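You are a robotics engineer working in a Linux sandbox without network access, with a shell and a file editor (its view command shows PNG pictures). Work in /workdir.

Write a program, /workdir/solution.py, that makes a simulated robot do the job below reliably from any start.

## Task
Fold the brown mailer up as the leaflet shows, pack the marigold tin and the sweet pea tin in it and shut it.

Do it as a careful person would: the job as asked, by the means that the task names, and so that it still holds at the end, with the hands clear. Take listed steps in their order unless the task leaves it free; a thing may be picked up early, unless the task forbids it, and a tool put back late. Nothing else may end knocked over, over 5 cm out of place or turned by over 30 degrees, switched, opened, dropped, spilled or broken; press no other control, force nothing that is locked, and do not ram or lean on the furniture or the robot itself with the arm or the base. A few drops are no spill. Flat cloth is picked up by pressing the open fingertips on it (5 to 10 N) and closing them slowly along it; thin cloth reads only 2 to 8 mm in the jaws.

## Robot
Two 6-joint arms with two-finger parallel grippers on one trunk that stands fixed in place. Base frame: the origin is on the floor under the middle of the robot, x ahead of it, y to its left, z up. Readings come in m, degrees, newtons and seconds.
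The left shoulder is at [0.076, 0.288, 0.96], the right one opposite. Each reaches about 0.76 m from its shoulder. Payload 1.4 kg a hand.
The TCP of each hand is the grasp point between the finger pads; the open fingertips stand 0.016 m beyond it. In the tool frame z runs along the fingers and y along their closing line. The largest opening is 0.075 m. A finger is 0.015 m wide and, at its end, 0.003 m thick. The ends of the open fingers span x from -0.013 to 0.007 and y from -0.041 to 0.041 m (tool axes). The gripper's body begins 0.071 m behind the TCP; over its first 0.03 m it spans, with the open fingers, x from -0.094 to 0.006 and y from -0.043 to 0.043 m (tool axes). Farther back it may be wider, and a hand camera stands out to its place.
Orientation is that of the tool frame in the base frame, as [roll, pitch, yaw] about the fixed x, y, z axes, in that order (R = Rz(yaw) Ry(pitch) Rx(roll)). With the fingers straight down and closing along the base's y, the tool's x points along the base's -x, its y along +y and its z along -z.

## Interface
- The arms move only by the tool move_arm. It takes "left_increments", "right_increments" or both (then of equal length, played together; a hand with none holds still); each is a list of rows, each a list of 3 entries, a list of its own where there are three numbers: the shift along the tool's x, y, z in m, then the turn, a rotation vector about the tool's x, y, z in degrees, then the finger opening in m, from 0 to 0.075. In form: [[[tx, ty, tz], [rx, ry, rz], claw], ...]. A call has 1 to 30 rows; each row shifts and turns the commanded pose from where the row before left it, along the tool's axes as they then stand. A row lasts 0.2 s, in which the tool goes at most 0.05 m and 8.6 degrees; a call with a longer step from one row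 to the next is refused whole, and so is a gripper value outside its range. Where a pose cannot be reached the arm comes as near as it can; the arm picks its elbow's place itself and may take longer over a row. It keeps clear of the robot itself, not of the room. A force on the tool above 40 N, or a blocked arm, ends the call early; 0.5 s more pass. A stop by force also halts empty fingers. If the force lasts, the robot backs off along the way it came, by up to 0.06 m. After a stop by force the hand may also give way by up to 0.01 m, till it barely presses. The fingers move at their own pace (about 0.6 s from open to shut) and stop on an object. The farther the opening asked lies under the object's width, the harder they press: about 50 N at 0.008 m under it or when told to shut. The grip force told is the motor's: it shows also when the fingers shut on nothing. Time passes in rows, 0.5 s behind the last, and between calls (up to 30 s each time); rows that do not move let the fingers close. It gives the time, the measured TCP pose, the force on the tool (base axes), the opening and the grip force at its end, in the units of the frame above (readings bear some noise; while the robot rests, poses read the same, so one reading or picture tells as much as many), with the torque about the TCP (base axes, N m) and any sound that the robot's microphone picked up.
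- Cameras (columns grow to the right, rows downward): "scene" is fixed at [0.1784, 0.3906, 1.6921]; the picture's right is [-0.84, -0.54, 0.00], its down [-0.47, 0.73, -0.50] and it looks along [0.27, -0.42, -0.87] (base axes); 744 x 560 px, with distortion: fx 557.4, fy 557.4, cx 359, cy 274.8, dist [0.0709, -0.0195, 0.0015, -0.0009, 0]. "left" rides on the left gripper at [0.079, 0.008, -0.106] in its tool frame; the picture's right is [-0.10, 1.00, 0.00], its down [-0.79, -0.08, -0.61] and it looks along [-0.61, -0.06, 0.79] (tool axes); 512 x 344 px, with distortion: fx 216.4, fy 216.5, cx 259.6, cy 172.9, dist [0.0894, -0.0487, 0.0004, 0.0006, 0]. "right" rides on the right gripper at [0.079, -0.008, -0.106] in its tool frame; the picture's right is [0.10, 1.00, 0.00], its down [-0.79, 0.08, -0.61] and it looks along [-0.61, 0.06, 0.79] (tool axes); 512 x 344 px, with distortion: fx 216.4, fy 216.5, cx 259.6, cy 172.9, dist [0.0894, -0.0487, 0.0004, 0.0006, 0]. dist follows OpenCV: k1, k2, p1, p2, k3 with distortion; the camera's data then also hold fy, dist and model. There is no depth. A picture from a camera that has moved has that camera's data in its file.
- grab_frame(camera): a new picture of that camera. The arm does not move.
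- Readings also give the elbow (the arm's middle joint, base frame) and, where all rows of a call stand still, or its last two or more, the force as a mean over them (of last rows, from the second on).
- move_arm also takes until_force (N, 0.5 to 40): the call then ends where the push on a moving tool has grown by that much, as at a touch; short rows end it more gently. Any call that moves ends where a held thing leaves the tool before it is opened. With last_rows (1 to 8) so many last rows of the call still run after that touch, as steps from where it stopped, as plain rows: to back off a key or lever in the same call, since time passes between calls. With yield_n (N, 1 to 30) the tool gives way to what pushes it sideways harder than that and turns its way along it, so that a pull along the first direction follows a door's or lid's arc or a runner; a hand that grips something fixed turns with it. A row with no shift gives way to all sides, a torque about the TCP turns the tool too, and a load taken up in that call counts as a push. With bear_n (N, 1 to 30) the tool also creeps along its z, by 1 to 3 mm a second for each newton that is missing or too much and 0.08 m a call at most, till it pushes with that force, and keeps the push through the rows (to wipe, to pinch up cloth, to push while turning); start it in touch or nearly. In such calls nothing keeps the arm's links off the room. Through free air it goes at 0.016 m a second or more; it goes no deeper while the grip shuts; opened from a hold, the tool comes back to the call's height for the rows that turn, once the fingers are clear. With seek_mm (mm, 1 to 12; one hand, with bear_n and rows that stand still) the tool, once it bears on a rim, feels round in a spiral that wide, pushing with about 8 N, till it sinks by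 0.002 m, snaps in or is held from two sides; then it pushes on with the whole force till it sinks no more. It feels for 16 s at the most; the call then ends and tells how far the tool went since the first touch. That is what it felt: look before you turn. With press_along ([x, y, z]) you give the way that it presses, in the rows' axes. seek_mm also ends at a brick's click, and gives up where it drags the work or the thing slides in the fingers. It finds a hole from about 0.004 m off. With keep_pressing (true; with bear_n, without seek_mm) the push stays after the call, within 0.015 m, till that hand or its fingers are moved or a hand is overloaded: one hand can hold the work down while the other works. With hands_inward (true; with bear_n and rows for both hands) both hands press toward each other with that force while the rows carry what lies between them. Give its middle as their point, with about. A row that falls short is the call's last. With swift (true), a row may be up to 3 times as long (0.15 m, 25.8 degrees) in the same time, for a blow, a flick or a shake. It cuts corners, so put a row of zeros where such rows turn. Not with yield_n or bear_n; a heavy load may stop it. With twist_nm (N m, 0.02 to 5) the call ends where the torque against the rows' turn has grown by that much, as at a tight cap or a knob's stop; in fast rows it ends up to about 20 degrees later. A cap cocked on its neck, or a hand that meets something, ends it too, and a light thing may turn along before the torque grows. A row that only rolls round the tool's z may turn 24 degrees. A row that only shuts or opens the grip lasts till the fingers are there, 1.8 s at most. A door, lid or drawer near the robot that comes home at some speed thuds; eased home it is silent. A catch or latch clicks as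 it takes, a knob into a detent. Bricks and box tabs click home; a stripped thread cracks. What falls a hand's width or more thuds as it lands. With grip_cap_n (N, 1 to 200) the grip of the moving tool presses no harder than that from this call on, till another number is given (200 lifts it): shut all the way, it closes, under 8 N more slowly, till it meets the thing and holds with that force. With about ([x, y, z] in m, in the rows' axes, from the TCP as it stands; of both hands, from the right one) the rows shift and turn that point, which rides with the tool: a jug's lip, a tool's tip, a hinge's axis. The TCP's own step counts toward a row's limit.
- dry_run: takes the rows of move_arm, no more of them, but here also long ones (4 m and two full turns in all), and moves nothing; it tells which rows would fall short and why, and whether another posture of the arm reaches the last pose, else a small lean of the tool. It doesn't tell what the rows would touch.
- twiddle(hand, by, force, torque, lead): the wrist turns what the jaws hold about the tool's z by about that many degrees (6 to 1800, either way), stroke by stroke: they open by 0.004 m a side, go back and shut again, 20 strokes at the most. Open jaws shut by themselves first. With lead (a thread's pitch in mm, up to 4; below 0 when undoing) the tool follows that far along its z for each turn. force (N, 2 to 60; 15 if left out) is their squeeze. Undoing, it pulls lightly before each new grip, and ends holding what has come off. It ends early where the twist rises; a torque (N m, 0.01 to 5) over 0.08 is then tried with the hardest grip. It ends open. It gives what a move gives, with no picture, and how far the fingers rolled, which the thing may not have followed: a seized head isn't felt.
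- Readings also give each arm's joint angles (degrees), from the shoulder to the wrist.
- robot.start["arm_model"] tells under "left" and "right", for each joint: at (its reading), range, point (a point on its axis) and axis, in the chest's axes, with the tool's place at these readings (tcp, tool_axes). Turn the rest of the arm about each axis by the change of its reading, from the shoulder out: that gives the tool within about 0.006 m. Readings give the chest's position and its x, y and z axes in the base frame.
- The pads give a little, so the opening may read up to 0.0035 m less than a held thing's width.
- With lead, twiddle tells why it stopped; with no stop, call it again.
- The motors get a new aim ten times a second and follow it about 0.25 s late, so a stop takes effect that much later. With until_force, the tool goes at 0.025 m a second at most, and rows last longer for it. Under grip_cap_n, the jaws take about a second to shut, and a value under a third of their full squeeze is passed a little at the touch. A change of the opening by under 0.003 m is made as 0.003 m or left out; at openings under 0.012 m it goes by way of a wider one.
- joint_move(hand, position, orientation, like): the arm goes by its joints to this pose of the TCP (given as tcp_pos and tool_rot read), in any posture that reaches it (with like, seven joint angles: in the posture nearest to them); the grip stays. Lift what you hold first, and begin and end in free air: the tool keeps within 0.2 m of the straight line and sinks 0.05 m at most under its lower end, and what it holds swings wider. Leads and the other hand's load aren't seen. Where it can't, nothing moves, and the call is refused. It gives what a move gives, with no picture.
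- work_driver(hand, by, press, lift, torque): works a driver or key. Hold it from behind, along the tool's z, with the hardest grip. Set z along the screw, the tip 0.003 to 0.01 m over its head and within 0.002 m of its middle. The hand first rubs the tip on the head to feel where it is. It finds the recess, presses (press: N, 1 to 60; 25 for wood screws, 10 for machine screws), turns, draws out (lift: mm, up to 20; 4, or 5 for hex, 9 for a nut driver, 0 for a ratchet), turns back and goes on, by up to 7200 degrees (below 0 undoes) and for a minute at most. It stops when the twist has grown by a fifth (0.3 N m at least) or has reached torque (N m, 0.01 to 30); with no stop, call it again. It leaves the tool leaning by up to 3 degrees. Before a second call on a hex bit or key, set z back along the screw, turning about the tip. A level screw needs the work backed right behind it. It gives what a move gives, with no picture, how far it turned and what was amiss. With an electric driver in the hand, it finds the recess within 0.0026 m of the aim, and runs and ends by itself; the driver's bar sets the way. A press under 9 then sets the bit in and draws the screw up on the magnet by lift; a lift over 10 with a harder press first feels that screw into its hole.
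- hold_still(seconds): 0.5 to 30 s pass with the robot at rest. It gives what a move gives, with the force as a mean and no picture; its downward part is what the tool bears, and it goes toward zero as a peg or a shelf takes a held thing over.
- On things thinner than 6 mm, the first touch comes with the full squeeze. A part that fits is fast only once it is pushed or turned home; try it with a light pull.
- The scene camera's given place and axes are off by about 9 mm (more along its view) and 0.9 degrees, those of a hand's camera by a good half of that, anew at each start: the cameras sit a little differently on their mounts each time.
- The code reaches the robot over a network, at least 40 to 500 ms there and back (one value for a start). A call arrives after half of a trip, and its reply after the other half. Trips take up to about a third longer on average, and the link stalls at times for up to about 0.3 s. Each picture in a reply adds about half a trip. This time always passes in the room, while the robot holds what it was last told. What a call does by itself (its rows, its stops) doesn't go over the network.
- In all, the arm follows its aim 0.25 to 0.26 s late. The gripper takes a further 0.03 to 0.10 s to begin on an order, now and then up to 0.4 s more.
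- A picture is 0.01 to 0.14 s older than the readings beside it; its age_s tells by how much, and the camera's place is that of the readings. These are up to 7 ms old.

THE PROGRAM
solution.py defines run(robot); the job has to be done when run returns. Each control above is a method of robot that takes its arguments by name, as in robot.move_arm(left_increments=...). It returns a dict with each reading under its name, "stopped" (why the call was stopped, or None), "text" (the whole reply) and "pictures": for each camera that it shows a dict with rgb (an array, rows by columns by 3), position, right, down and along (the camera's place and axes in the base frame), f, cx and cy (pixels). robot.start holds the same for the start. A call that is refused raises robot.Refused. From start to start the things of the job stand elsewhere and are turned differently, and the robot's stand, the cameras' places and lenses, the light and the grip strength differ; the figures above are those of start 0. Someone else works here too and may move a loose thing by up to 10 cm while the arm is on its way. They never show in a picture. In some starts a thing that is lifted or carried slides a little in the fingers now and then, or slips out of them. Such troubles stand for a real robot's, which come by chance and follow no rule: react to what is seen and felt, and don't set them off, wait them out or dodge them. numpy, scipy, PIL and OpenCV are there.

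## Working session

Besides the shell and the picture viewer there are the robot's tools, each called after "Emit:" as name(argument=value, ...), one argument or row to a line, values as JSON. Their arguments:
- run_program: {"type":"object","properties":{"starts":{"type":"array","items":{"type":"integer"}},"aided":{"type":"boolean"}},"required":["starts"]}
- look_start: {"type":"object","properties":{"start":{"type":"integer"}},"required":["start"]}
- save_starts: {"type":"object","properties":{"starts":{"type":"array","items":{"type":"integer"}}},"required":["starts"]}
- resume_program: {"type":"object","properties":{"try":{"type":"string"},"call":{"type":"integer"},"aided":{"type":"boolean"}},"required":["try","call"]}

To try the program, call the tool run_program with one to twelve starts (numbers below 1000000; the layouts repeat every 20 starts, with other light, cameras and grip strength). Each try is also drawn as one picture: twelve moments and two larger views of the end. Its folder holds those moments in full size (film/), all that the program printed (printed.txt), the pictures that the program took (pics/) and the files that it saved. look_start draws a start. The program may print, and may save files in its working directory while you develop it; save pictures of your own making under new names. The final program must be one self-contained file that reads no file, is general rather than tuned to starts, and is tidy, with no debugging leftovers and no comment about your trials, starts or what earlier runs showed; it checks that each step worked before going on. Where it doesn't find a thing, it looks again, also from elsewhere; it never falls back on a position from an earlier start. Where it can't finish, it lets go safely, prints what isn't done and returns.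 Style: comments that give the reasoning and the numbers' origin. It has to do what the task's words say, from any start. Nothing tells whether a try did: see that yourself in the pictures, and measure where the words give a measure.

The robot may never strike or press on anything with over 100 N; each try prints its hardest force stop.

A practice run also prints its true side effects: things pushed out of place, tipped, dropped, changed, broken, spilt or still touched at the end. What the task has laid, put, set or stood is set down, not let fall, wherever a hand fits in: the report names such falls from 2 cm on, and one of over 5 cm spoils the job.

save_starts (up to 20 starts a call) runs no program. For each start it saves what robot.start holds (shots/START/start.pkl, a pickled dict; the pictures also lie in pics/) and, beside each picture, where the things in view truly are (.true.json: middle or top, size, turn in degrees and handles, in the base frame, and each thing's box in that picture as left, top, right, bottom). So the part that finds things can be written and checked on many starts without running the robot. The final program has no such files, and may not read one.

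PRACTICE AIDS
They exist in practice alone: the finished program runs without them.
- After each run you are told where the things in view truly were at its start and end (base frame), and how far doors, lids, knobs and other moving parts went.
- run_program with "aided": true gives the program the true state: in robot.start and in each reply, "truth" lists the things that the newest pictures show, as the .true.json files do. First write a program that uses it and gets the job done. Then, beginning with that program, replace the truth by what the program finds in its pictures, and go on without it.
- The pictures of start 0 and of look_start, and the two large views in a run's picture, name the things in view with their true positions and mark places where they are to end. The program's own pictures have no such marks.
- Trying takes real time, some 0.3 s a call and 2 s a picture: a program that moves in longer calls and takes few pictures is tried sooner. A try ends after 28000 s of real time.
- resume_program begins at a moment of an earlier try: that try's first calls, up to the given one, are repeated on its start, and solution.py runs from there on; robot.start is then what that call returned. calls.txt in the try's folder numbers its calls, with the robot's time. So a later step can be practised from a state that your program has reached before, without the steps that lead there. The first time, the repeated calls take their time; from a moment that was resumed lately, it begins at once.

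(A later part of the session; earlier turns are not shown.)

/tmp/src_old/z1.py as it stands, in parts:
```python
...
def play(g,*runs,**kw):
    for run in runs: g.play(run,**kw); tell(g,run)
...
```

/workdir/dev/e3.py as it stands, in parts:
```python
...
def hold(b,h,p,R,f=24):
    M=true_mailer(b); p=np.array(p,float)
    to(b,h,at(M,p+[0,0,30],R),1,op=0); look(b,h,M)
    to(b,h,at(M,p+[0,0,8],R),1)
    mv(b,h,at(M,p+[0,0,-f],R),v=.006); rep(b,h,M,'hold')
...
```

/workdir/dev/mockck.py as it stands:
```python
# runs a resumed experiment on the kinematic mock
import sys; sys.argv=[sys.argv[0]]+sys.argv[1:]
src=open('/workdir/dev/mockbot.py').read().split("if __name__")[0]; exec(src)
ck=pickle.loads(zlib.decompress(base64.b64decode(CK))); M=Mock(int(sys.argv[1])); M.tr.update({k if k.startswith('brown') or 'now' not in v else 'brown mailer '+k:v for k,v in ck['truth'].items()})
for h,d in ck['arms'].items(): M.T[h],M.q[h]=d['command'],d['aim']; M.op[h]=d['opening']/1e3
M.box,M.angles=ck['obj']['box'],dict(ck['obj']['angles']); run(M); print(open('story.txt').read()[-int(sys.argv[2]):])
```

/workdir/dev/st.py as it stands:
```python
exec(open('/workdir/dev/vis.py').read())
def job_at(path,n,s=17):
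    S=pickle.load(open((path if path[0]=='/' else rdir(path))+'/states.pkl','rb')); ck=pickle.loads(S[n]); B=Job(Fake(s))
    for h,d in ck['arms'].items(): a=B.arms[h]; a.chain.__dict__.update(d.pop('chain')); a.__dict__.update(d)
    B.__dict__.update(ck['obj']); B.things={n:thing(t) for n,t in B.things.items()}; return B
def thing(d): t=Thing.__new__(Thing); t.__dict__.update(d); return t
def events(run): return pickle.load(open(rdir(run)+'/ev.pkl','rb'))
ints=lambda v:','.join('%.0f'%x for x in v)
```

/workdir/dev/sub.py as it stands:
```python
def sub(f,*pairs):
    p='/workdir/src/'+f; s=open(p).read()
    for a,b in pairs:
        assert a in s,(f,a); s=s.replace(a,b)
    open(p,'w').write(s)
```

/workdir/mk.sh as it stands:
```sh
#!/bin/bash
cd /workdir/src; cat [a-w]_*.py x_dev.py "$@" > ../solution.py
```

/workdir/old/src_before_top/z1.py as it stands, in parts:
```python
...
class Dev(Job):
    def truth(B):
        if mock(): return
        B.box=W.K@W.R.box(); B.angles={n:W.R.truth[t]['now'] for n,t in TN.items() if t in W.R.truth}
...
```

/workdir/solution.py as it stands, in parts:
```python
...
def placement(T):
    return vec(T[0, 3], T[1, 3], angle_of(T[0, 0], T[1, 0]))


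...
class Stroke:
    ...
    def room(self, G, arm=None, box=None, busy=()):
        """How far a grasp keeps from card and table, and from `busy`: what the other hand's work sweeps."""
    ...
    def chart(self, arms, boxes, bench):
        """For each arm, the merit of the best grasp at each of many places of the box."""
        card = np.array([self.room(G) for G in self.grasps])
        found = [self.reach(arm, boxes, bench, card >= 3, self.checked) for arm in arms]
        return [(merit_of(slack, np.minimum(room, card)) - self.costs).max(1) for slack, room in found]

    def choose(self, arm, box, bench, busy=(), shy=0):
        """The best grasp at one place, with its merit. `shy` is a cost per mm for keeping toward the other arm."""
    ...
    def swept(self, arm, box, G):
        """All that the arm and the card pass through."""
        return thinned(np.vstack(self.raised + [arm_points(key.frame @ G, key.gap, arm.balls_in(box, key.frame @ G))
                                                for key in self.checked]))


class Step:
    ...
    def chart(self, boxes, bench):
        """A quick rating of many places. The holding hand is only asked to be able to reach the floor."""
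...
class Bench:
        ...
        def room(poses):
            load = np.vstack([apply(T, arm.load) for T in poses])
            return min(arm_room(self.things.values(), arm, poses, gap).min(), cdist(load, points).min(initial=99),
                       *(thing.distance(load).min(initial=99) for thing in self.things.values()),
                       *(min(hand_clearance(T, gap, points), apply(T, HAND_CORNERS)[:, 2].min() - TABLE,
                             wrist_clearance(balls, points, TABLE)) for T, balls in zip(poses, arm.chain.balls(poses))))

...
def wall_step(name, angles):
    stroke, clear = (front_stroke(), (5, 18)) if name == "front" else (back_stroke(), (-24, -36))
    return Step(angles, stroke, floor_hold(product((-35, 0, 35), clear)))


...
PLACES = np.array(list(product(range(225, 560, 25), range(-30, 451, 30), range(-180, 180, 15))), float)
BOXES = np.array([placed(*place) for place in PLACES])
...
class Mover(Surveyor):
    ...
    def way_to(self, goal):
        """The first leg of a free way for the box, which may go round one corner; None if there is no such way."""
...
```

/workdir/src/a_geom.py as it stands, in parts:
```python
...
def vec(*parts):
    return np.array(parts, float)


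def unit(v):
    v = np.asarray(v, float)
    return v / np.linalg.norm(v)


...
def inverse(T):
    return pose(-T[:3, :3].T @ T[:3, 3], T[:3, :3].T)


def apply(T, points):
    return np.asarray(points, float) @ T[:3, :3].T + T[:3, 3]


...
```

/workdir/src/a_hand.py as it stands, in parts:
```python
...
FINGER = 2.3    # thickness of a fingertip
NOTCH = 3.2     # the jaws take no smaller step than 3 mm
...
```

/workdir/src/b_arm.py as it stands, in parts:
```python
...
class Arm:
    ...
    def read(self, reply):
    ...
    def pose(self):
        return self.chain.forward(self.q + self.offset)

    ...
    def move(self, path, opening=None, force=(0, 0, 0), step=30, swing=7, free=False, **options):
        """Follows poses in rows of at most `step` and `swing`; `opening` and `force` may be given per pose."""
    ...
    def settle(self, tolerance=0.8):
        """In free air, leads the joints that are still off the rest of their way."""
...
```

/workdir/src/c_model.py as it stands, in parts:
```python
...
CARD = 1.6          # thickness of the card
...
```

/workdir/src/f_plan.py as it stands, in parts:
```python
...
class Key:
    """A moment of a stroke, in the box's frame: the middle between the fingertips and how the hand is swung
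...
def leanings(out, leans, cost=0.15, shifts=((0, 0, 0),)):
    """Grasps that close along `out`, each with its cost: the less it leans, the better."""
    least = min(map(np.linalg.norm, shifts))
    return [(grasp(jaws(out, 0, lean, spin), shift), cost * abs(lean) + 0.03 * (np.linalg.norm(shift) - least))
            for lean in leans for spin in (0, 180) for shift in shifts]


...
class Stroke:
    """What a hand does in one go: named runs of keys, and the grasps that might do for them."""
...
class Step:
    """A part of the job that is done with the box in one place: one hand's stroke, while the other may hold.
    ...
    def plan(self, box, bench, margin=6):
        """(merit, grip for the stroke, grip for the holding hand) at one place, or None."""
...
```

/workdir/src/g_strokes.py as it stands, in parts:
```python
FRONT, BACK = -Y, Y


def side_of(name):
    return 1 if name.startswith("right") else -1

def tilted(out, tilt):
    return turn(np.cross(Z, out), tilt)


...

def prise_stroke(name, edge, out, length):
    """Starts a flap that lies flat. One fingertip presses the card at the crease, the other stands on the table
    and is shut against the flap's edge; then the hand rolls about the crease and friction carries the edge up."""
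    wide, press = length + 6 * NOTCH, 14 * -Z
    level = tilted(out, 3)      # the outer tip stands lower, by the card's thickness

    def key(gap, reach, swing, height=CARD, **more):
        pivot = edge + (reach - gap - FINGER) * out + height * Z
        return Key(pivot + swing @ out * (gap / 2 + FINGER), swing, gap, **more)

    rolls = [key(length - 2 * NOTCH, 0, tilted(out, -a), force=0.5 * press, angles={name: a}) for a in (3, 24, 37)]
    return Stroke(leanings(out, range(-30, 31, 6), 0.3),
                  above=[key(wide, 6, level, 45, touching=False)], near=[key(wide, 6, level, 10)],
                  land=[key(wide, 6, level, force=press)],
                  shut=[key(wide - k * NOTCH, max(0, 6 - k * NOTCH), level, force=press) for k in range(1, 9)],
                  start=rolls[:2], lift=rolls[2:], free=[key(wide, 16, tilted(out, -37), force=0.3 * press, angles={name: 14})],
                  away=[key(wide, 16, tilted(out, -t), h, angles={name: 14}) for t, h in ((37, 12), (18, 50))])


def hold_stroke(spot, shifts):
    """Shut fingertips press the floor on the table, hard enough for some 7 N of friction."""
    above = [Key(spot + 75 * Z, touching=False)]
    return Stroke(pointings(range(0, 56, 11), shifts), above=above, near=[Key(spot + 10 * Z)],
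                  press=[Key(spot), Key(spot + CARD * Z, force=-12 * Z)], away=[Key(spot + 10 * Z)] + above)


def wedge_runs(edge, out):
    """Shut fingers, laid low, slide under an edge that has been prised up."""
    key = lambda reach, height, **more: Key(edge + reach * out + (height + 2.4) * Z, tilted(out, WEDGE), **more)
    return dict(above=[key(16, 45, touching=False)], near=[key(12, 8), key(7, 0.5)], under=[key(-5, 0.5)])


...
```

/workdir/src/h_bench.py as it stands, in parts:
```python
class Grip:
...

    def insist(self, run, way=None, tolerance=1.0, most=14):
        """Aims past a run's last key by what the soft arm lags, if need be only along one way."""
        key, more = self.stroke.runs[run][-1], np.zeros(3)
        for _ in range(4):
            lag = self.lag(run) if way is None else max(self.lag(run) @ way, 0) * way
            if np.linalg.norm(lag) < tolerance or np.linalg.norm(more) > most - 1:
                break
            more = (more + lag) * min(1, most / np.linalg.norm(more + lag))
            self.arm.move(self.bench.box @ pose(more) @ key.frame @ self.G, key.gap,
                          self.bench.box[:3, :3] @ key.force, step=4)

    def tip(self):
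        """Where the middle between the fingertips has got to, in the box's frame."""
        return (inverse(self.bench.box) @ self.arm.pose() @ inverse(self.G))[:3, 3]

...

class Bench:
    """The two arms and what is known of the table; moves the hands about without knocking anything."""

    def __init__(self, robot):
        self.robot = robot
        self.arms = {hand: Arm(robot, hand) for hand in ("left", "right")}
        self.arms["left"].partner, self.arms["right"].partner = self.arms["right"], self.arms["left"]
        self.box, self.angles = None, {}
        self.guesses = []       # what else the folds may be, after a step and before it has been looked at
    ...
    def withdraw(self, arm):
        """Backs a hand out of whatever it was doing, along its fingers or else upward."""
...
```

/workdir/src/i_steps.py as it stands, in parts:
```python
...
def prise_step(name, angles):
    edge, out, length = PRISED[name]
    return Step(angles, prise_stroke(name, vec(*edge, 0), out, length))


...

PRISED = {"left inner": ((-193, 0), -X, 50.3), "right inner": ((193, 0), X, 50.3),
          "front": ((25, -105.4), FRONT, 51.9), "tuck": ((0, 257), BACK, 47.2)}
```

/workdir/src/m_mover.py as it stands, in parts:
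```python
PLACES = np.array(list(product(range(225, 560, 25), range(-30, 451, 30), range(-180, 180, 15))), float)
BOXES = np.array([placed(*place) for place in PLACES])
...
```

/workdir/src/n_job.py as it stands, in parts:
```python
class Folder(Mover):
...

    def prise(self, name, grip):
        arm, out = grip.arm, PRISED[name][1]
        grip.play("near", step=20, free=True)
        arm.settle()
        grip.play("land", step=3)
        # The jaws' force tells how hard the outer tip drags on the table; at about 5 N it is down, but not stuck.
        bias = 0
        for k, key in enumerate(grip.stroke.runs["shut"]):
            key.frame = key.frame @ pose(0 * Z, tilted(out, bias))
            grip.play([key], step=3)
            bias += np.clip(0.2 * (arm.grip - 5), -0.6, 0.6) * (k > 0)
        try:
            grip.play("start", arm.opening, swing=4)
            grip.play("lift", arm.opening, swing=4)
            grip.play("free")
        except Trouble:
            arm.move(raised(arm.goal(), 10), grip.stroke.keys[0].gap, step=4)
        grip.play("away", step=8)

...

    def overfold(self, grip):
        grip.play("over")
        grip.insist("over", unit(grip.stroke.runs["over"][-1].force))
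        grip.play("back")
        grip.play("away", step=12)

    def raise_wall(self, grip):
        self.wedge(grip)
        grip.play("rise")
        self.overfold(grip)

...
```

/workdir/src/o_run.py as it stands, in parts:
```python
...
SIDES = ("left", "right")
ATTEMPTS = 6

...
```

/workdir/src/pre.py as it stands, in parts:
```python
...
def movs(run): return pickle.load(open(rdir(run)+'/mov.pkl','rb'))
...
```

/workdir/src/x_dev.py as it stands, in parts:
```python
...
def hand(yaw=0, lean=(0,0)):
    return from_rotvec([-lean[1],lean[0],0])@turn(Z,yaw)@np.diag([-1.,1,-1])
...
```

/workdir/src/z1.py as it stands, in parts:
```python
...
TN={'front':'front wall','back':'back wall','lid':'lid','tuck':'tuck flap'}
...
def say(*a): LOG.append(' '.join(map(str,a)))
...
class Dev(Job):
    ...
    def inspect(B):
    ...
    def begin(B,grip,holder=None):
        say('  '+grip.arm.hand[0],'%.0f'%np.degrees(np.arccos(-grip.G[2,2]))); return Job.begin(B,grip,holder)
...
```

Emit:
resume_program(
  try="072_start9",
  call=206,
  aided=true,
)

```text
start 9: the program ran to its end; ended at 882 s after 164 calls; force stops 0; side effects: none; picture: runs/077_start9/film.png
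truly, at the start (base frame, m): brown mailer middle [0.31, 0.165, 0.741], turned -95.0 degrees; marigold tin middle [0.437, -0.232, 0.764], turned 49.0 degrees; brown mailer inside top [0.314, 0.165, 0.742], turned -95.0 degrees; sweet pea tin middle [0.363, -0.178, 0.764], turned 58.0 degrees; brown mailer back wall middle [0.39, 0.159, 0.741], turned to -0.0 degrees (shut 90.0, open 0.0); brown mailer left back ear middle [0.397, 0.265, 0.741], turned to 0.0 degrees (shut 90.0, open 0.0); brown mailer left outer wall middle [0.319, 0.277, 0.741], turned to -0.0 degrees (shut 90.0, open 0.0); brown mailer lid middle [0.468, 0.152, 0.741], turned to -0.0 degrees (shut 90.0, open 0.0); brown mailer front wall middle [0.231, 0.171, 0.741], turned to 0.0 degrees (shut 90.0, open 0.0); brown mailer right back ear middle [0.379, 0.052, 0.741], turned to 0.0 degrees (shut 90.0, open 0.0); brown mailer left wall top middle [0.322, 0.305, 0.741], turned to 0.0 degrees (shut 90.0, open 0.0); brown mailer right outer wall middle [0.301, 0.053, 0.741], turned to -0.0 degrees (shut 90.0, open 0.0); brown mailer left lid wing middle [0.477, 0.248, 0.741], turned to 0.0 degrees (shut 90.0, open 0.0); brown mailer left front ear middle [0.241, 0.278, 0.741], turned to -0.0 degrees (shut 90.0, open 0.0); brown mailer left inner wall middle [0.324, 0.333, 0.741], turned to 0.0 degrees (shut 90.0, open 0.0); brown mailer right wall top middle [0.299, 0.025, 0.741], turned to 0.0 degrees (shut 90.0, open 0.0)
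truly, at the end (base frame, m): brown mailer middle [0.289, 0.174, 0.741], turned -62.0 degrees; marigold tin middle [0.437, -0.232, 0.764], turned 49.0 degrees; brown mailer inside top [0.293, 0.176, 0.742], turned -62.0 degrees; sweet pea tin middle [0.363, -0.178, 0.764], turned 58.0 degrees; brown mailer left lid wing middle [0.385, 0.334, 0.741], turned to 0.1 degrees (shut 90.0, open 0.0); brown mailer left back ear middle [0.308, 0.305, 0.741], turned to 0.0 degrees (shut 90.0, open 0.0); brown mailer left inner wall middle [0.211, 0.322, 0.747], turned to 12.6 degrees (shut 90.0, open 0.0); brown mailer left wall top middle [0.224, 0.298, 0.741], turned to -0.0 degrees (shut 90.0, open 0.0); brown mailer left outer wall middle [0.237, 0.273, 0.741], turned to -0.0 degrees (shut 90.0, open 0.0); brown mailer lid middle [0.429, 0.248, 0.741], turned to 0.0 degrees (shut 90.0, open 0.0); brown mailer tuck flap middle [0.495, 0.283, 0.741], turned to 0.0 degrees (shut 90.0, open 0.0); brown mailer back wall middle [0.36, 0.211, 0.741], turned to -0.0 degrees (shut 90.0, open 0.0); seed tin board middle [0.4, -0.205, 0.745], turned 53.0 degrees; new plum jam jar middle [0.63, 0.83, 0.896], turned -10.0 degrees
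truly, parts that move: brown mailer back wall turns from 90 (shut) to 0 (open) degrees: -0 at the start, -0 to -0 on the way, -0 at the end; brown mailer left back ear turns from 90 (shut) to 0 (open) degrees: 0 at the start, 0 to 0 on the way, 0 at the end; brown mailer left outer wall turns from 90 (shut) to 0 (open) degrees: -0 at the start, -0 to -0 on the way, -0 at the end; brown mailer lid turns from 90 (shut) to 0 (open) degrees: -0 at the start, -0.2 to -0 on the way, 0 at the end; brown mailer front wall turns from 90 (shut) to 0 (open) degrees: 0 at the start, 0 to 13.8 on the way, 13.8 at the end; brown mailer right back ear turns from 90 (shut) to 0 (open) degrees: 0 at the start, 0 to 0 on the way, 0 at the end; brown mailer left wall top turns from 90 (shut) to 0 (open) degrees: 0 at the start, 0 to 0 on the way, -0 at the end; brown mailer right outer wall turns from 90 (shut) to 0 (open) degrees: -0 at the start, -0 to 0.1 on the way, 0.1 at the end
DONE 370 calls, cpu 3 again: {'pff': 2} help 0
```

```bash
cd /workdir; cat runs/077_start9/story.txt | sed 's/;l [0-9]* //g'
```

```text
(22, 22, 5, 0) ;l24 2|0 b-1.4 2|0 0|0 0|0 ;aim 1 0.95/132 8 ;l24 4|0 b-2.6 5|0 4|3 0|0 ;aim 2 0.93/121 10 ;l18 9|0 b-1.8 7|0 5|0 0|0 ;aim 3 0.95/126 16 ;l18 5|0 b-2.5 4|0 0|0 0|0 ;aim 4 0.95/112 13 ;l6 10|0 b-1.2 3|0 2|6 1|11
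(22, 22, 8, 0) ;aim 5 0.94/103 14 ;l6 11|0 b-1.6 3|0 1|0 0|0 ;aim 6 0.06/111 0 ;T the box is not where it was ;aim 7 0.09/113 0 ;T the box is not where it was ;aim 8 0.11/112 0 ;T the box is not where it was ;aim 9 0.10/112 0 ;T the box is not where it was
(22, 22, 5, 1) ;aim 10 0.10/113 0 ;T the box is not where it was ;aim 11 0.07/113 0 ;T the box is not where it was ;aim 12 0.10/112 0 ;T the box is not where it was ;aim 13 0.11/113 0 ;T the box is not where it was ;aim 14 0.10/113 0 ;T the box is not where it was
(14, 14, 4, 0) ;aim 15 0.11/112 0 ;T the box is not where it was ;aim 16 0.13/113 0 ;T the box is not where it was ;aim 17 0.13/113 0 ;T the box is not where it was ;aim 18 0.13/113 0 ;T the box is not where it was ;aim 19 0.13/114 0 ;T the box is not where it was
DONE
```

```bash
cd /workdir; cat > /tmp/q.py <<'E'
exec(open('/workdir/dev/st.py').read())
M=movs('076'); E=events('076'); B=job_at('072_start9',206,9)
edge,out,Ln=PRISED['tuck']; arm=B.arms['left']
for k,e in enumerate(E[:12]):
    box=e['got'][0]; m=[x for x in M if e['n']<x['n']<=E[k+1]['n']]; o=[]
    j0=next(j for j,x in enumerate(m) if x['r']['left_opening']<.0645)
    for x in m[j0:j0+10]:
        arm.read(x['r']); T=inverse(box)@arm.pose(); sg=np.sign(T[:3,1]@out); tips=apply(T,[(0,-sg*arm.gap/2,16+arm.extra),(0,sg*arm.gap/2,16+arm.extra)]); r=(tips-vec(*edge,0))@out
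        o.append('%2.0f|%4.1f'%(arm.grip,tips[1,2]-tips[0,2])+('[%.1f,%.1f u%.1f z%.1f]'%(r[0]+Ln,r[1],tips[0,0],tips[0,2]) if len(o)>6 else ''))
    print(*o[1:])
E
python3 /tmp/q.py
```

```text
 0|-2.3  4|-2.1 11|-1.9  4|-2.1 11|-1.6  6|-2.1  5|-1.8[2.0,-2.9 u-4.1 z-2.2]  0| 2.1[-1.3,-7.7 u-5.2 z-2.9]  0| 8.2[-3.1,-10.3 u-4.5 z-3.2]
 0|-2.4  3|-2.1  9|-1.8  4|-2.0  6|-1.6  8|-1.2 10|-1.3[0.1,-4.3 u-4.7 z-2.2] 10| 1.8[-2.7,-7.2 u-3.8 z-2.3] 10| 8.1[-4.8,-9.9 u-3.9 z-2.5]
 0|-2.3  4|-2.1  9|-2.1  5|-1.9 10|-1.7  8|-1.8  5|-1.8[1.3,-4.8 u-3.3 z-2.1]  0| 1.7[-2.0,-9.2 u-3.7 z-3.1]  0| 7.9[-3.6,-12.0 u-3.7 z-3.3]
 0|-2.8  2|-2.3  6|-2.1 11|-1.8  5|-1.9  9|-1.6  8|-1.8[2.3,-2.9 u-3.5 z-2.0]  7| 2.0[-1.4,-6.6 u-2.8 z-2.6]  0| 7.5[-2.4,-10.3 u-2.7 z-3.3]
 0|-2.4  2|-2.2  7|-2.0 12|-1.7  2|-2.1  8|-1.8 11|-1.6[1.4,-3.1 u-3.6 z-2.3] 12| 1.4[-0.1,-7.3 u-2.2 z-2.9]  0| 7.1[-1.1,-11.8 u-2.4 z-3.4]
 0|-2.9  2|-2.4  6|-2.1 11|-1.8  6|-1.9 16|-1.8  6|-1.9[2.3,-3.3 u-3.8 z-1.9] 12| 1.8[0.4,-6.9 u-4.1 z-2.8] 12| 7.5[-1.5,-9.4 u-3.9 z-2.6]
 0|-2.6  4|-1.8  9|-1.6  1|-2.3  5|-1.4  7|-1.2 10|-1.6[-1.6,-5.6 u-4.3 z-2.0]  0| 1.7[-0.6,-11.1 u-3.9 z-2.0]  0| 7.1[-2.5,-14.0 u-3.9 z-2.5]
 0|-2.3  3|-2.1  6|-2.0  7|-1.5 10|-1.5 12|-1.7  6|-1.8[1.5,-4.1 u-3.5 z-1.8] 13| 2.0[-0.6,-7.9 u-3.0 z-2.0] 13| 7.9[-2.3,-10.3 u-2.8 z-1.9]
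 0|-2.4  3|-2.0 10|-1.5  4|-2.0  9|-1.5  8|-1.7  7|-1.8[2.8,-2.0 u-3.2 z-2.2]  7| 2.8[2.6,-2.3 u-1.7 z1.2]  0| 8.8[1.8,-5.5 u-1.7 z1.1]
 0|-2.5  4|-2.1  7|-1.8  7|-1.8  9|-1.7  7|-1.8  8|-1.7[0.2,-4.6 u-2.3 z-2.2]  8| 2.8[0.5,-4.4 u-1.0 z1.3]  8| 8.9[-0.5,-6.2 u-0.5 z1.7]
 0|-2.8  1|-1.9 11|-1.7  6|-1.9  6|-1.8 10|-1.5  5|-1.8[1.5,-4.6 u-3.4 z-2.0]  0| 2.5[1.1,-5.8 u-1.3 z0.9]  0| 8.7[0.0,-8.1 u-1.2 z1.2]
 0|-2.2  2|-1.9  9|-1.6  5|-1.9  8|-1.4  7|-1.6 11|-1.6[1.0,-3.0 u-2.2 z-2.1]  8| 2.7[1.6,-3.3 u-0.2 z1.2]  9| 9.0[0.5,-5.2 u0.1 z1.1]
```

```bash
cd /workdir/src; cat > t1.py <<'E'
import sys
def variant(B,name,N,F,first,need):
    edge,out,L=PRISED[name]; edge=vec(*edge,0); R=B.robot
    g=prise_step(name,B.angles).plan(B.box,B)[1]; B.begin(g); a=g.arm; o=[]
    def key(gap,reach,tilt,height=CARD,F=0):
        swing=tilted(out,tilt)
        return Key(edge+(reach-gap-FINGER)*out+height*Z+swing@out*(gap/2+FINGER),swing,gap,-F*Z)
    def note(): o.append('%.0f|%.0f'%(a.grip,R.truth[TN[name]]['now']))
    n=NOTCH
    g.play('near',step=20,free=True); a.settle(); g.play([key(L+7*n,7,3,F=N)],step=3); bias=0
    for k in range(1,9):
        gap=L+(7-k)*n; g.play([key(gap,max(0,7-k*n),3+bias,F=N)],step=3); bias+=np.clip(.2*(a.grip-N*.32),-.6,.6)
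        if k>3: o.append('%.0f'%a.grip)
        if 7-k<=first and a.grip>=need: break
    o.append('k%d'%(7-k))
    for j,t in enumerate((-5,-13)): g.play([key(gap,0,t,F=F)],swing=8.1); note()
    g.play([key(gap,0,-3,F=F*.6),key(gap,0,-3,F=2)],swing=5); g.play([key(gap,0,-3,12)],step=4); g.play([key(L+4*n,8,0,14)])
    return '%s%.0f '%(a.hand[0],np.degrees(np.arccos(-g.G[2,2])))+' '.join(o)
def setup(B):
    def finish():
            for v in((22,16,1,8),(16,10,1,6),(22,16,2,7)):
                say('%s'%(v,))
                for rep in range(7):
                    try: r=variant(B,'tuck',*v)
                    except Trouble as e: r='T '+str(e)[:40]; B.withdraw(B.arms['left']); B.withdraw(B.arms['right']); B.inspect()
                    except TypeError: r='-'
                    say(' %s'%r)
    B.finish=finish
E
cd ..; ./mk.sh y_ck.py z1.py t1.py; python3 dev/mockck.py 9 100
```

```text
DONE 543 calls, cpu 2 again: {'pff': 2} help 0
4 ;l24 0 0 0 0 0 k-1 0|0 0|0 ;l 24 ;l24 0 0 0 0 0 k-1 0|0 0|0 ;l 24 ;l24 0 0 0 0 0 k-1 0|0 0|0
DONE
```

Emit:
resume_program(
  try="072_start9",
  call=206,
  aided=true,
)

```text
start 9: the program ran to its end; ended at 1353 s after 418 calls; force stops 0; side effects: none; picture: runs/078_start9/film.png
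truly, at the start (base frame, m): brown mailer middle [0.31, 0.165, 0.741], turned -95.0 degrees; marigold tin middle [0.437, -0.232, 0.764], turned 49.0 degrees; brown mailer inside top [0.314, 0.165, 0.742], turned -95.0 degrees; sweet pea tin middle [0.363, -0.178, 0.764], turned 58.0 degrees; brown mailer back wall middle [0.39, 0.159, 0.741], turned to -0.0 degrees (shut 90.0, open 0.0); brown mailer left back ear middle [0.397, 0.265, 0.741], turned to 0.0 degrees (shut 90.0, open 0.0); brown mailer left outer wall middle [0.319, 0.277, 0.741], turned to -0.0 degrees (shut 90.0, open 0.0); brown mailer lid middle [0.468, 0.152, 0.741], turned to -0.0 degrees (shut 90.0, open 0.0); brown mailer front wall middle [0.231, 0.171, 0.741], turned to 0.0 degrees (shut 90.0, open 0.0); brown mailer right back ear middle [0.379, 0.052, 0.741], turned to 0.0 degrees (shut 90.0, open 0.0); brown mailer left wall top middle [0.322, 0.305, 0.741], turned to 0.0 degrees (shut 90.0, open 0.0); brown mailer right outer wall middle [0.301, 0.053, 0.741], turned to -0.0 degrees (shut 90.0, open 0.0); brown mailer left lid wing middle [0.477, 0.248, 0.741], turned to 0.0 degrees (shut 90.0, open 0.0); brown mailer left front ear middle [0.241, 0.278, 0.741], turned to -0.0 degrees (shut 90.0, open 0.0); brown mailer left inner wall middle [0.324, 0.333, 0.741], turned to 0.0 degrees (shut 90.0, open 0.0); brown mailer right wall top middle [0.299, 0.025, 0.741], turned to 0.0 degrees (shut 90.0, open 0.0)
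truly, at the end (base frame, m): brown mailer middle [0.325, 0.189, 0.741], turned -61.0 degrees; marigold tin middle [0.437, -0.232, 0.764], turned 49.0 degrees; brown mailer inside top [0.328, 0.191, 0.742], turned -61.0 degrees; sweet pea tin middle [0.363, -0.178, 0.764], turned 58.0 degrees; brown mailer left lid wing middle [0.418, 0.351, 0.741], turned to 0.1 degrees (shut 90.0, open 0.0); brown mailer left inner wall middle [0.244, 0.336, 0.747], turned to 12.6 degrees (shut 90.0, open 0.0); brown mailer left back ear middle [0.341, 0.32, 0.741], turned to 0.1 degrees (shut 90.0, open 0.0); brown mailer left wall top middle [0.257, 0.312, 0.741], turned to -0.0 degrees (shut 90.0, open 0.0); brown mailer left outer wall middle [0.27, 0.287, 0.741], turned to 0.0 degrees (shut 90.0, open 0.0); brown mailer lid middle [0.463, 0.266, 0.741], turned to 0.0 degrees (shut 90.0, open 0.0); brown mailer left front ear middle [0.205, 0.245, 0.747], turned to 0.0 degrees (shut 90.0, open 0.0); brown mailer tuck flap middle [0.528, 0.302, 0.747], turned to 14.7 degrees (shut 90.0, open 0.0); brown mailer back wall middle [0.394, 0.228, 0.741], turned to -0.0 degrees (shut 90.0, open 0.0); seed tin board middle [0.4, -0.205, 0.745], turned 53.0 degrees; new plum jam jar middle [0.63, 0.83, 0.896], turned -10.0 degrees; brown mailer front wall middle [0.256, 0.151, 0.747], turned to 13.8 degrees (shut 90.0, open 0.0)
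truly, parts that move: brown mailer back wall turns from 90 (shut) to 0 (open) degrees: -0 at the start, -0.1 to -0 on the way, -0 at the end; brown mailer left back ear turns from 90 (shut) to 0 (open) degrees: 0 at the start, 0 to 0.1 on the way, 0.1 at the end; brown mailer left outer wall turns from 90 (shut) to 0 (open) degrees: -0 at the start, -0 to -0 on the way, 0 at the end; brown mailer lid turns from 90 (shut) to 0 (open) degrees: -0 at the start, -0.9 to 0.1 on the way, 0 at the end; brown mailer front wall turns from 90 (shut) to 0 (open) degrees: 0 at the start, 0 to 13.8 on the way, 13.8 at the end; brown mailer right back ear turns from 90 (shut) to 0 (open) degrees: 0 at the start, 0 to 0.1 on the way, 0.1 at the end; brown mailer left wall top turns from 90 (shut) to 0 (open) degrees: 0 at the start, 0 to 0 on the way, -0 at the end; brown mailer right outer wall turns from 90 (shut) to 0 (open) degrees: -0 at the start, -0 to 0.1 on the way, 0.1 at the end
DONE 624 calls, cpu 5 again: {'pff': 2} help 0
```

```bash
cd /workdir; cat runs/078_start9/story.txt | sed 's/;l [0-9]* //g'
```

```text
(22, 16, 1, 8) ;l24 9 2 7 10 k0 8|6 8|14 ;l24 5 10 4 7 11 k-1 7|7 7|14 ;l24 6 6 9 k1 8|7 8|16 ;l24 9 4 9 k1 8|10 6|19 ;l24 6 10 2 5 10 k-1 8|11 6|19 ;l24 5 10 1 6 9 k-1 13|12 10|20 ;l18 10 4 7 11 k0 9|14 7|23
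(16, 10, 1, 6) ;l18 7 2 4 3 13 k-1 0|5 0|4 ;l18 5 5 5 5 8 k-1 5|11 5|19 ;l18 7 2 4 5 5 k-1 5|15 5|23 ;l18 3 7 2 7 k0 5|15 4|24 ;l12 7 4 2 6 k0 5|16 3|25 ;l12 7 2 5 4 6 k-1 5|16 4|24 ;l6 6 4 6 k1 4|18 3|27
(22, 16, 2, 7) ;l6 12 0 3 10 k0 8|18 6|27 ;l6 7 11 k2 8|19 4|29 ;l6 7 0 6 9 k0 8|20 5|29 ;l6 5 10 k2 8|20 4|30 ;l6 4 14 k2 9|21 5|31 ;l6 6 5 10 k1 8|22 5|30 ;l6 11 2 10 k1 8|22 4|31
DONE
```

```bash
cd /workdir/src; cat > /tmp/e.py <<'E'
exec(open('/workdir/dev/sub.py').read())
s=open('g_strokes.py').read(); i=s.index('def prise_stroke'); j=s.index('def hold_stroke')
s=s[:i]+'''def prise_key(name, notches, reach, tilt, height=CARD, press=0, **more):
    """The jaws so many notches wider than a flap, the outer tip `reach` beyond its edge, then tilted about the inner tip."""
    edge, out, length = PRISED[name]
    gap, swing = length + notches * NOTCH, tilted(out, tilt)
    pivot = vec(*edge, height) + (reach - gap - FINGER) * out
    return Key(pivot + swing @ out * (gap / 2 + FINGER), swing, gap, -press * Z, **more)


def prise_roll(name, notches):
    return [prise_key(name, notches, 0, -angle, press=16, angles={name: angle}) for angle in (5, 21, 37)]


def prise_stroke(name):
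    """Starts a flap that lies flat. One fingertip presses the card at the crease, the other stands on the table
    and is shut against the flap's edge; then the hand rolls about the crease and friction carries the edge up.
    From 37 degrees the flap sinks back to about 13. The hand lands 3 degrees tilted, as the outer tip stands lower."""
    key, up = partial(prise_key, name, 7), dict(angles={name: 14})
    return Stroke(leanings(PRISED[name][1], range(-24, 25, 6), 0.3), above=[key(7, 3, 45, touching=False)],
                  near=[key(7, 3, 10)], land=[key(7, 3, press=22)], roll=prise_roll(name, 0),
                  away=[key(19, -37, press=4, **up), key(19, -37, 12, **up), key(19, -18, 50, **up)])


'''+s[j:]
s=s.replace('''FRONT, BACK = -Y, Y
''','''FRONT, BACK = -Y, Y
# The flaps that are prised off the table: a point of the free edge, the way out over it, and how far off the crease is.
PRISED = {"left inner": ((-193, 0), -X, 50.3), "right inner": ((193, 0), X, 50.3),
          "front": ((25, -105.4), FRONT, 51.9), "tuck": ((0, 257), BACK, 47.2)}
''')
open('g_strokes.py','w').write(s)
sub('i_steps.py',('''    edge, out, length = PRISED[name]
    return Step(angles, prise_stroke(name, vec(*edge, 0), out, length))''','''    return Step(angles, prise_stroke(name))'''))
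s=open('m_mover.py').read(); i=s.index('PRISED ='); j=s.index('PLACES =') if 'PRISED =' in s else 0
E
grep -n "^PRISED" *.py; sed -i '$d' /tmp/e.py; cat >> /tmp/e.py <<'E'
for f in('i_steps.py','m_mover.py'):
    s=open(f).read()
    if 'PRISED = ' in s:
        i=s.index('PRISED = '); j=s.index('47.2)}\n')+7; open(f,'w').write((s[:i]+s[j:]).rstrip()+'\n\n\n' if f[0]=='i' else s[:i]+s[j:])
s=open('n_job.py').read(); i=s.index('    def prise'); j=s.index('    def wedge')
s=s[:i]+'''    def prise(self, name, grip):
        """As the jaws close, the inner tip draws the card against the outer one, and then sticks and slips by turns.
        The roll has to begin while it sticks, and before it has got far onto the flap, which it would hold down."""
        grip.play("near", step=20, free=True)
        grip.arm.settle()
        grip.play("land", step=3)
        tilt = 3
        for notches in range(6, -2, -1):
            grip.play([prise_key(name, notches, max(0, (notches - 5) * NOTCH), tilt, press=22)], step=3)
            tilt += np.clip(0.2 * (grip.arm.grip - 7), -0.6, 0.6)       # at about 7 N, both tips bear alike
            if notches <= 1 and grip.arm.grip >= 8:
                break
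        grip.play(prise_roll(name, notches), swing=5.5)
        grip.play("away", step=8)

'''+s[j:]
open('n_job.py','w').write(s)
sub('o_run.py',("ATTEMPTS = 6","ATTEMPTS = 8"))
E
python3 /tmp/e.py; head -5 m_mover.py; tail -4 i_steps.py; cd ..; ./mk.sh z1.py; (python3 dev/mockbot.py 17 -v | cut -c1-150 > /tmp/m1.txt) ; cat /tmp/m1.txt
```

```text
i_steps.py:52:PRISED = {"left inner": ((-193, 0), -X, 50.3), "right inner": ((193, 0), X, 50.3),
PLACES = np.array(list(product(range(225, 560, 25), range(-30, 451, 30), range(-180, 180, 15))), float)
BOXES = np.array([placed(*place) for place in PLACES])
# Where a hand may press the blank, as long as the wall that the spot hangs on lies flat.
DRAG_SPOTS = [(None, 115, 0), (None, 50, -35), ("front", 105, -75), ("back", 105, 75), ("back", 50, 130), ("back", 50, 190)]
MOVE_COST = 7       # so much merit is given up rather than move the box
def lid_step(angles):
    return Step(angles, lid_stroke(angles), stop_stroke())


STOP 8 attempts to raise the back wall have failed 139 calls, cpu 206 again: {'rbw': 8} help 0

survey 70 355,76,-77 edge 230 l 900,137,-4 mt 399,-254,0 spt 489,-234,0 b 442,-244,100 scene 4
70 plif ;l 0
84 prif ;r 6
98 pff ;l 6
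112 ptf ;to 350,60,0 ;l 0 ;l 0
138 rbw ;! there is no place for the box where the arms can work on it ['arrange', 'best_place']
138 rbw ;! there is no place for the box where the arms can work on it ['arrange', 'best_place']
138 rbw ;! there is no place for the box where the arms can work on it ['arrange', 'best_place']
138 rbw ;! there is no place for the box where the arms can work on it ['arrange', 'best_place']
138 rbw ;! there is no place for the box where the arms can work on it ['arrange', 'best_place']
138 rbw ;! there is no place for the box where the arms can work on it ['arrange', 'best_place']
138 rbw ;! there is no place for the box where the arms can work on it ['arrange', 'best_place']
138 rbw ;! there is no place for the box where the arms can work on it ['arrange', 'best_place']
STOP 8 attempts to raise the back wall have failed
 mock 17 sim 331 s, 115 calls, 24 pics, cpu 198 s
```

```bash
cd /workdir; cat > /tmp/q.py <<'E'
exec(open('/workdir/dev/st.py').read())
import time
B=job_at('/tmp/mock',138,17); print(B.angles,ints(placement(B.box)))
st=wall_step('back',B.angles); ch=st.chart(BOXES,B); print(ch.max(),(ch>-50).sum())
print([ '%.0f'%st.stroke.room(G) for G in st.stroke.grasps])
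for k in np.argsort(-ch)[:6]:
    r=[]
    for a in B.arms.values():
        m,G=st.stroke.choose(a,BOXES[k],B); r.append('%.0f'%m)
        if G is not None: r.append('hold %.0f'%st.hold.choose(a.partner,BOXES[k],B,[st.stroke.swept(a,BOXES[k],G)])[0])
    print(ints(PLACES[k]),'%.0f'%ch[k],r,B.way_to(PLACES[k]) is not None)
E
python3 /tmp/q.py; diff <(sed -n '/^def wall_key/,/^def front_stroke/p' old/src_before_top/g_strokes.py) <(sed -n '/^def wall_key/,/^def front_stroke/p' src/g_strokes.py); diff <(sed -n '/^def wall_key/,/^def front_stroke/p' runs/072_start9/solution.py) <(sed -n '/^def wall_key/,/^def front_stroke/p' src/g_strokes.py)
```

```text
{'left inner': 12, 'right inner': 12, 'front': 12, 'tuck': 12} 350,60,0
3.621506605505836 266
['-15', '1', '-3', '3', '-5', '4', '4', '4', '4', '-5', '2', '-3', '1', '-15']
350,0,0 4 ['4', 'hold -99', '-99'] True
350,-30,0 4 ['4', 'hold -99', '-99'] True
350,30,0 4 ['4', 'hold -99', '-99'] True
350,60,0 4 ['4', 'hold -99', '-99'] True
475,270,150 4 ['0', 'hold -99', '4', 'hold -99'] True
475,240,150 4 ['0', 'hold -99', '4', 'hold -99'] True
7c7
<     torque = 45 + 0.35 * angle + 7 * max(angle - 138, 0)
---
>     torque = 45 + 0.35 * angle + 7.5 * max(angle - 138, 0)
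19c19
<     return dict(over=[key(a, True) for a in np.linspace(first, 165, 13)], back=back,
---
>     return dict(over=[key(a, True) for a in np.linspace(first, 172, 13)], back=back,
7c7
<     torque = 45 + 0.35 * angle + 7 * max(angle - 138, 0)
---
>     torque = 45 + 0.35 * angle + 7.5 * max(angle - 138, 0)
19c19
<     return dict(over=[key(a, True) for a in np.linspace(first, 165, 13)], back=back,
---
>     return dict(over=[key(a, True) for a in np.linspace(first, 172, 13)], back=back,
```

```bash
cd /workdir/src; cat > /tmp/e.py <<'E'
exec(open('/workdir/dev/sub.py').read())
sub('g_strokes.py',("np.linspace(first, 172, 13)","np.linspace(first, 165, 13)"))
s=open('h_bench.py').read(); i=s.index('    def insist'); j=s.index('class Bench')
s=s[:i]+'''    def insist(self, run, beyond=0):
        """Pushes on until the fingertips read as being at a run's last key, or so far `beyond` it."""
        key, more = self.stroke.runs[run][-1], 0
        for _ in range(4):
            tips = inverse(self.bench.box) @ self.arm.pose() @ inverse(self.G)
            lag = beyond + (key.frame - tips)[:3, 3] @ unit(key.force)
            if lag < 1 or more > 14:
                break
            more = min(more + lag, 15)
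            self.arm.move(self.bench.box @ pose(more * unit(key.force)) @ key.frame @ self.G, key.gap,
                          self.bench.box[:3, :3] @ key.force, step=4)


'''+s[j:]
open('h_bench.py','w').write(s)
sub('n_job.py',('''    def overfold(self, grip):
        grip.play("over")
        grip.insist("over", unit(grip.stroke.runs["over"][-1].force))''','''    def overfold(self, grip, beyond=0):
        grip.play("over")
        grip.insist("over", beyond)'''),
('''        grip.play("rise")
        self.overfold(grip)''','''        grip.play("rise")
        self.overfold(grip, 4)      # under 7 N the arm bends by about that much, which its readings do not show'''))
E
python3 /tmp/e.py; grep -n "\.lag(\|\.tip(" *.py; cd ..; ./mk.sh z1.py; (python3 dev/mockbot.py 17 -v | cut -c1-150 > /tmp/m1.txt) ; cat /tmp/m1.txt
```

```text
DONE 457 calls, cpu 166 again: {} help 0

survey 70 355,76,-77 edge 230 l 900,137,-4 mt 399,-254,0 spt 489,-234,0 b 442,-244,100 scene 4
70 plif ;l 0
84 prif ;r 6
98 pff ;l 6
112 ptf ;to 350,60,0 ;l 0 ;l 0
138 rbw ;l 0
153 rfw ;r 10
169 flbei ;to 375,30,-90 ;l 0 ;l 0
191 flfei ;to 425,60,-105 ;l 0 ;l 8
213 frbei ;r 0
226 frfei ;r 8
238 rlf ;l 18
251 rlfi ;l 24
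271 rrf ;to 325,120,-90 ;l 0 ;r 18
292 rrfi ;to 325,-30,-75 ;l 0 ;r 24
319 flw ;to 325,90,-90 ;l 0 ;l 65
343 frw ;to 325,0,-75 ;l 0 ;r 50
366 bt ;l 20
383 pmt ;r 27 ;tin 404,-251
401 pspt ;r 27 ;tin 494,-234
418 ll ;to 375,60,135 ;l 0 ;to 375,60,135 ;l 0 ;l 10
440 sl ;l 10
DONE
 mock 17 sim 1180 s, 429 calls, 28 pics, cpu 147 s
```

Emit:
run_program(
  starts=[17,9],
  aided=true,
)

```text
start 17: the program ran to its end; ended at 2238 s after 827 calls; force stops 0; side effects: none; picture: runs/079_start17/film.png
truly, at the start (base frame, m): brown mailer middle [0.356, 0.076, 0.741], turned -77.0 degrees; marigold tin middle [0.4, -0.254, 0.764], turned -82.0 degrees; brown mailer inside top [0.36, 0.076, 0.742], turned -77.0 degrees; sweet pea tin middle [0.49, -0.235, 0.764], turned -74.0 degrees; brown mailer front wall middle [0.279, 0.058, 0.741], turned to 0.0 degrees (shut 90.0, open 0.0); brown mailer left front ear middle [0.256, 0.162, 0.741], turned to -0.0 degrees (shut 90.0, open 0.0); brown mailer left outer wall middle [0.331, 0.185, 0.741], turned to -0.0 degrees (shut 90.0, open 0.0); brown mailer left wall top middle [0.324, 0.212, 0.741], turned to 0.0 degrees (shut 90.0, open 0.0); brown mailer back wall middle [0.434, 0.094, 0.741], turned to -0.0 degrees (shut 90.0, open 0.0); brown mailer left back ear middle [0.408, 0.197, 0.741], turned to 0.0 degrees (shut 90.0, open 0.0); brown mailer right front ear middle [0.304, -0.046, 0.741], turned to -0.0 degrees (shut 90.0, open 0.0); brown mailer right outer wall middle [0.381, -0.034, 0.741], turned to -0.0 degrees (shut 90.0, open 0.0); brown mailer left inner wall middle [0.318, 0.239, 0.741], turned to 0.0 degrees (shut 90.0, open 0.0); seed tin board middle [0.445, -0.244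, 0.745], turned -78.0 degrees; brown mailer right wall top middle [0.388, -0.061, 0.741], turned to 0.0 degrees (shut 90.0, open 0.0); brown mailer right back ear middle [0.456, -0.011, 0.741], turned to 0.0 degrees (shut 90.0, open 0.0)
truly, at the end (base frame, m): brown mailer middle [0.373, 0.012, 0.741], turned -118.0 degrees; marigold tin middle [0.4, -0.254, 0.764], turned -82.0 degrees; brown mailer inside top [0.377, 0.01, 0.742], turned -118.0 degrees; sweet pea tin middle [0.49, -0.235, 0.764], turned -74.0 degrees; seed tin board middle [0.445, -0.244, 0.745], turned -78.0 degrees; brown mailer right lid wing middle [0.392, -0.108, 0.845], turned to -1.2 degrees (shut 90.0, open 0.0); brown mailer right inner wall middle [0.294, -0.136, 0.745], turned to 8.4 degrees (shut 90.0, open 0.0)
truly, parts that move: brown mailer front wall turns from 90 (shut) to 0 (open) degrees: 0 at the start, 0 to 162.9 on the way, 90 at the end; brown mailer left front ear turns from 90 (shut) to 0 (open) degrees: -0 at the start, -73.3 to 163.1 on the way, 84.8 at the end; brown mailer left outer wall turns from 90 (shut) to 0 (open) degrees: -0 at the start, -0.1 to 95.7 on the way, 28.1 at the end; brown mailer left wall top turns from 90 (shut) to 0 (open) degrees: 0 at the start, 0 to 44.3 on the way, 20 at the end; brown mailer back wall turns from 90 (shut) to 0 (open) degrees: -0 at the start, -0.1 to 163.2 on the way, 84 at the end; brown mailer left back ear turns from 90 (shut) to 0 (open) degrees: 0 at the start, -73.5 to 144.8 on the way, 75.8 at the end; brown mailer right front ear turns from 90 (shut) to 0 (open) degrees: -0 at the start, -73.3 to 156.1 on the way, 80.8 at the end; brown mailer right outer wall turns from 90 (shut) to 0 (open) degrees: -0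 at the start, -0.1 to 0.4 on the way, 0.1 at the end
STOP 8 attempts to raise the left flap have failed 827 calls, cpu 182 again: {'prif': 2, 'rlf': 8, 'rlfi': 4} help 5

start 9: the program ran to its end; ended at 950 s after 275 calls; force stops 0; side effects: none; picture: runs/079_start9/film.png
truly, at the start (base frame, m): brown mailer middle [0.31, 0.165, 0.741], turned -95.0 degrees; marigold tin middle [0.437, -0.232, 0.764], turned 49.0 degrees; brown mailer inside top [0.314, 0.165, 0.742], turned -95.0 degrees; sweet pea tin middle [0.363, -0.178, 0.764], turned 58.0 degrees; brown mailer back wall middle [0.39, 0.159, 0.741], turned to -0.0 degrees (shut 90.0, open 0.0); brown mailer left back ear middle [0.397, 0.265, 0.741], turned to 0.0 degrees (shut 90.0, open 0.0); brown mailer left outer wall middle [0.319, 0.277, 0.741], turned to -0.0 degrees (shut 90.0, open 0.0); brown mailer lid middle [0.468, 0.152, 0.741], turned to -0.0 degrees (shut 90.0, open 0.0); brown mailer front wall middle [0.231, 0.171, 0.741], turned to 0.0 degrees (shut 90.0, open 0.0); brown mailer right back ear middle [0.379, 0.052, 0.741], turned to 0.0 degrees (shut 90.0, open 0.0); brown mailer left wall top middle [0.322, 0.305, 0.741], turned to 0.0 degrees (shut 90.0, open 0.0); brown mailer right outer wall middle [0.301, 0.053, 0.741], turned to -0.0 degrees (shut 90.0, open 0.0); brown mailer left lid wing middle [0.477, 0.248, 0.741], turned to 0.0 degrees (shut 90.0, open 0.0); brown mailer left front ear middle [0.241, 0.278, 0.741], turned to -0.0 degrees (shut 90.0, open 0.0); brown mailer left inner wall middle [0.324, 0.333, 0.741], turned to 0.0 degrees (shut 90.0, open 0.0); brown mailer right wall top middle [0.299, 0.025, 0.741], turned to 0.0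 degrees (shut 90.0, open 0.0)
truly, at the end (base frame, m): brown mailer middle [0.331, 0.126, 0.741], turned -56.0 degrees; marigold tin middle [0.437, -0.232, 0.764], turned 49.0 degrees; brown mailer inside top [0.334, 0.128, 0.742], turned -56.0 degrees; sweet pea tin middle [0.363, -0.178, 0.764], turned 58.0 degrees; brown mailer left lid wing middle [0.408, 0.296, 0.741], turned to 0.1 degrees (shut 90.0, open 0.0); brown mailer left inner wall middle [0.236, 0.264, 0.747], turned to 13.5 degrees (shut 90.0, open 0.0); brown mailer left back ear middle [0.334, 0.258, 0.741], turned to 0.2 degrees (shut 90.0, open 0.0); brown mailer left wall top middle [0.251, 0.242, 0.741], turned to 0.0 degrees (shut 90.0, open 0.0); brown mailer left outer wall middle [0.267, 0.218, 0.741], turned to 0.3 degrees (shut 90.0, open 0.0); brown mailer tuck flap middle [0.522, 0.257, 0.746], turned to 13.7 degrees (shut 90.0, open 0.0); seed tin board middle [0.4, -0.205, 0.745], turned 53.0 degrees; brown mailer lid middle [0.461, 0.215, 0.741], turned to 0.0 degrees (shut 90.0, open 0.0); brown mailer back wall middle [0.396, 0.171, 0.741], turned to -0.0 degrees (shut 90.0, open 0.0); brown mailer left front ear middle [0.207, 0.171, 0.749], turned to 0.8 degrees (shut 90.0, open 0.0); new plum jam jar middle [0.63, 0.83, 0.896], turned -10.0 degrees
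truly, parts that move: brown mailer back wall turns from 90 (shut) to 0 (open) degrees: -0 at the start, -1.1 to -0 on the way, -0 at the end; brown mailer left back ear turns from 90 (shut) to 0 (open) degrees: 0 at the start, 0 to 0.2 on the way, 0.2 at the end; brown mailer left outer wall turns from 90 (shut) to 0 (open) degrees: -0 at the start, -0.1 to 0.4 on the way, 0.3 at the end; brown mailer lid turns from 90 (shut) to 0 (open) degrees: -0 at the start, -0.1 to -0 on the way, 0 at the end; brown mailer front wall turns from 90 (shut) to 0 (open) degrees: 0 at the start, 0 to 47.5 on the way, 19.5 at the end; brown mailer right back ear turns from 90 (shut) to 0 (open) degrees: 0 at the start, 0 to 0.1 on the way, 0.1 at the end; brown mailer left wall top turns from 90 (shut) to 0 (open) degrees: 0 at the start, -0.4 to 0.8 on the way, 0 at the end; brown mailer right outer wall turns from 90 (shut) to 0 (open) degrees: -0 at the start, -0.1 to 0.1 on the way, 0.1 at the end
STOP 8 attempts to raise the back wall have failed 275 calls, cpu 210 again: {'pff': 2, 'rbw': 8} help 0
```

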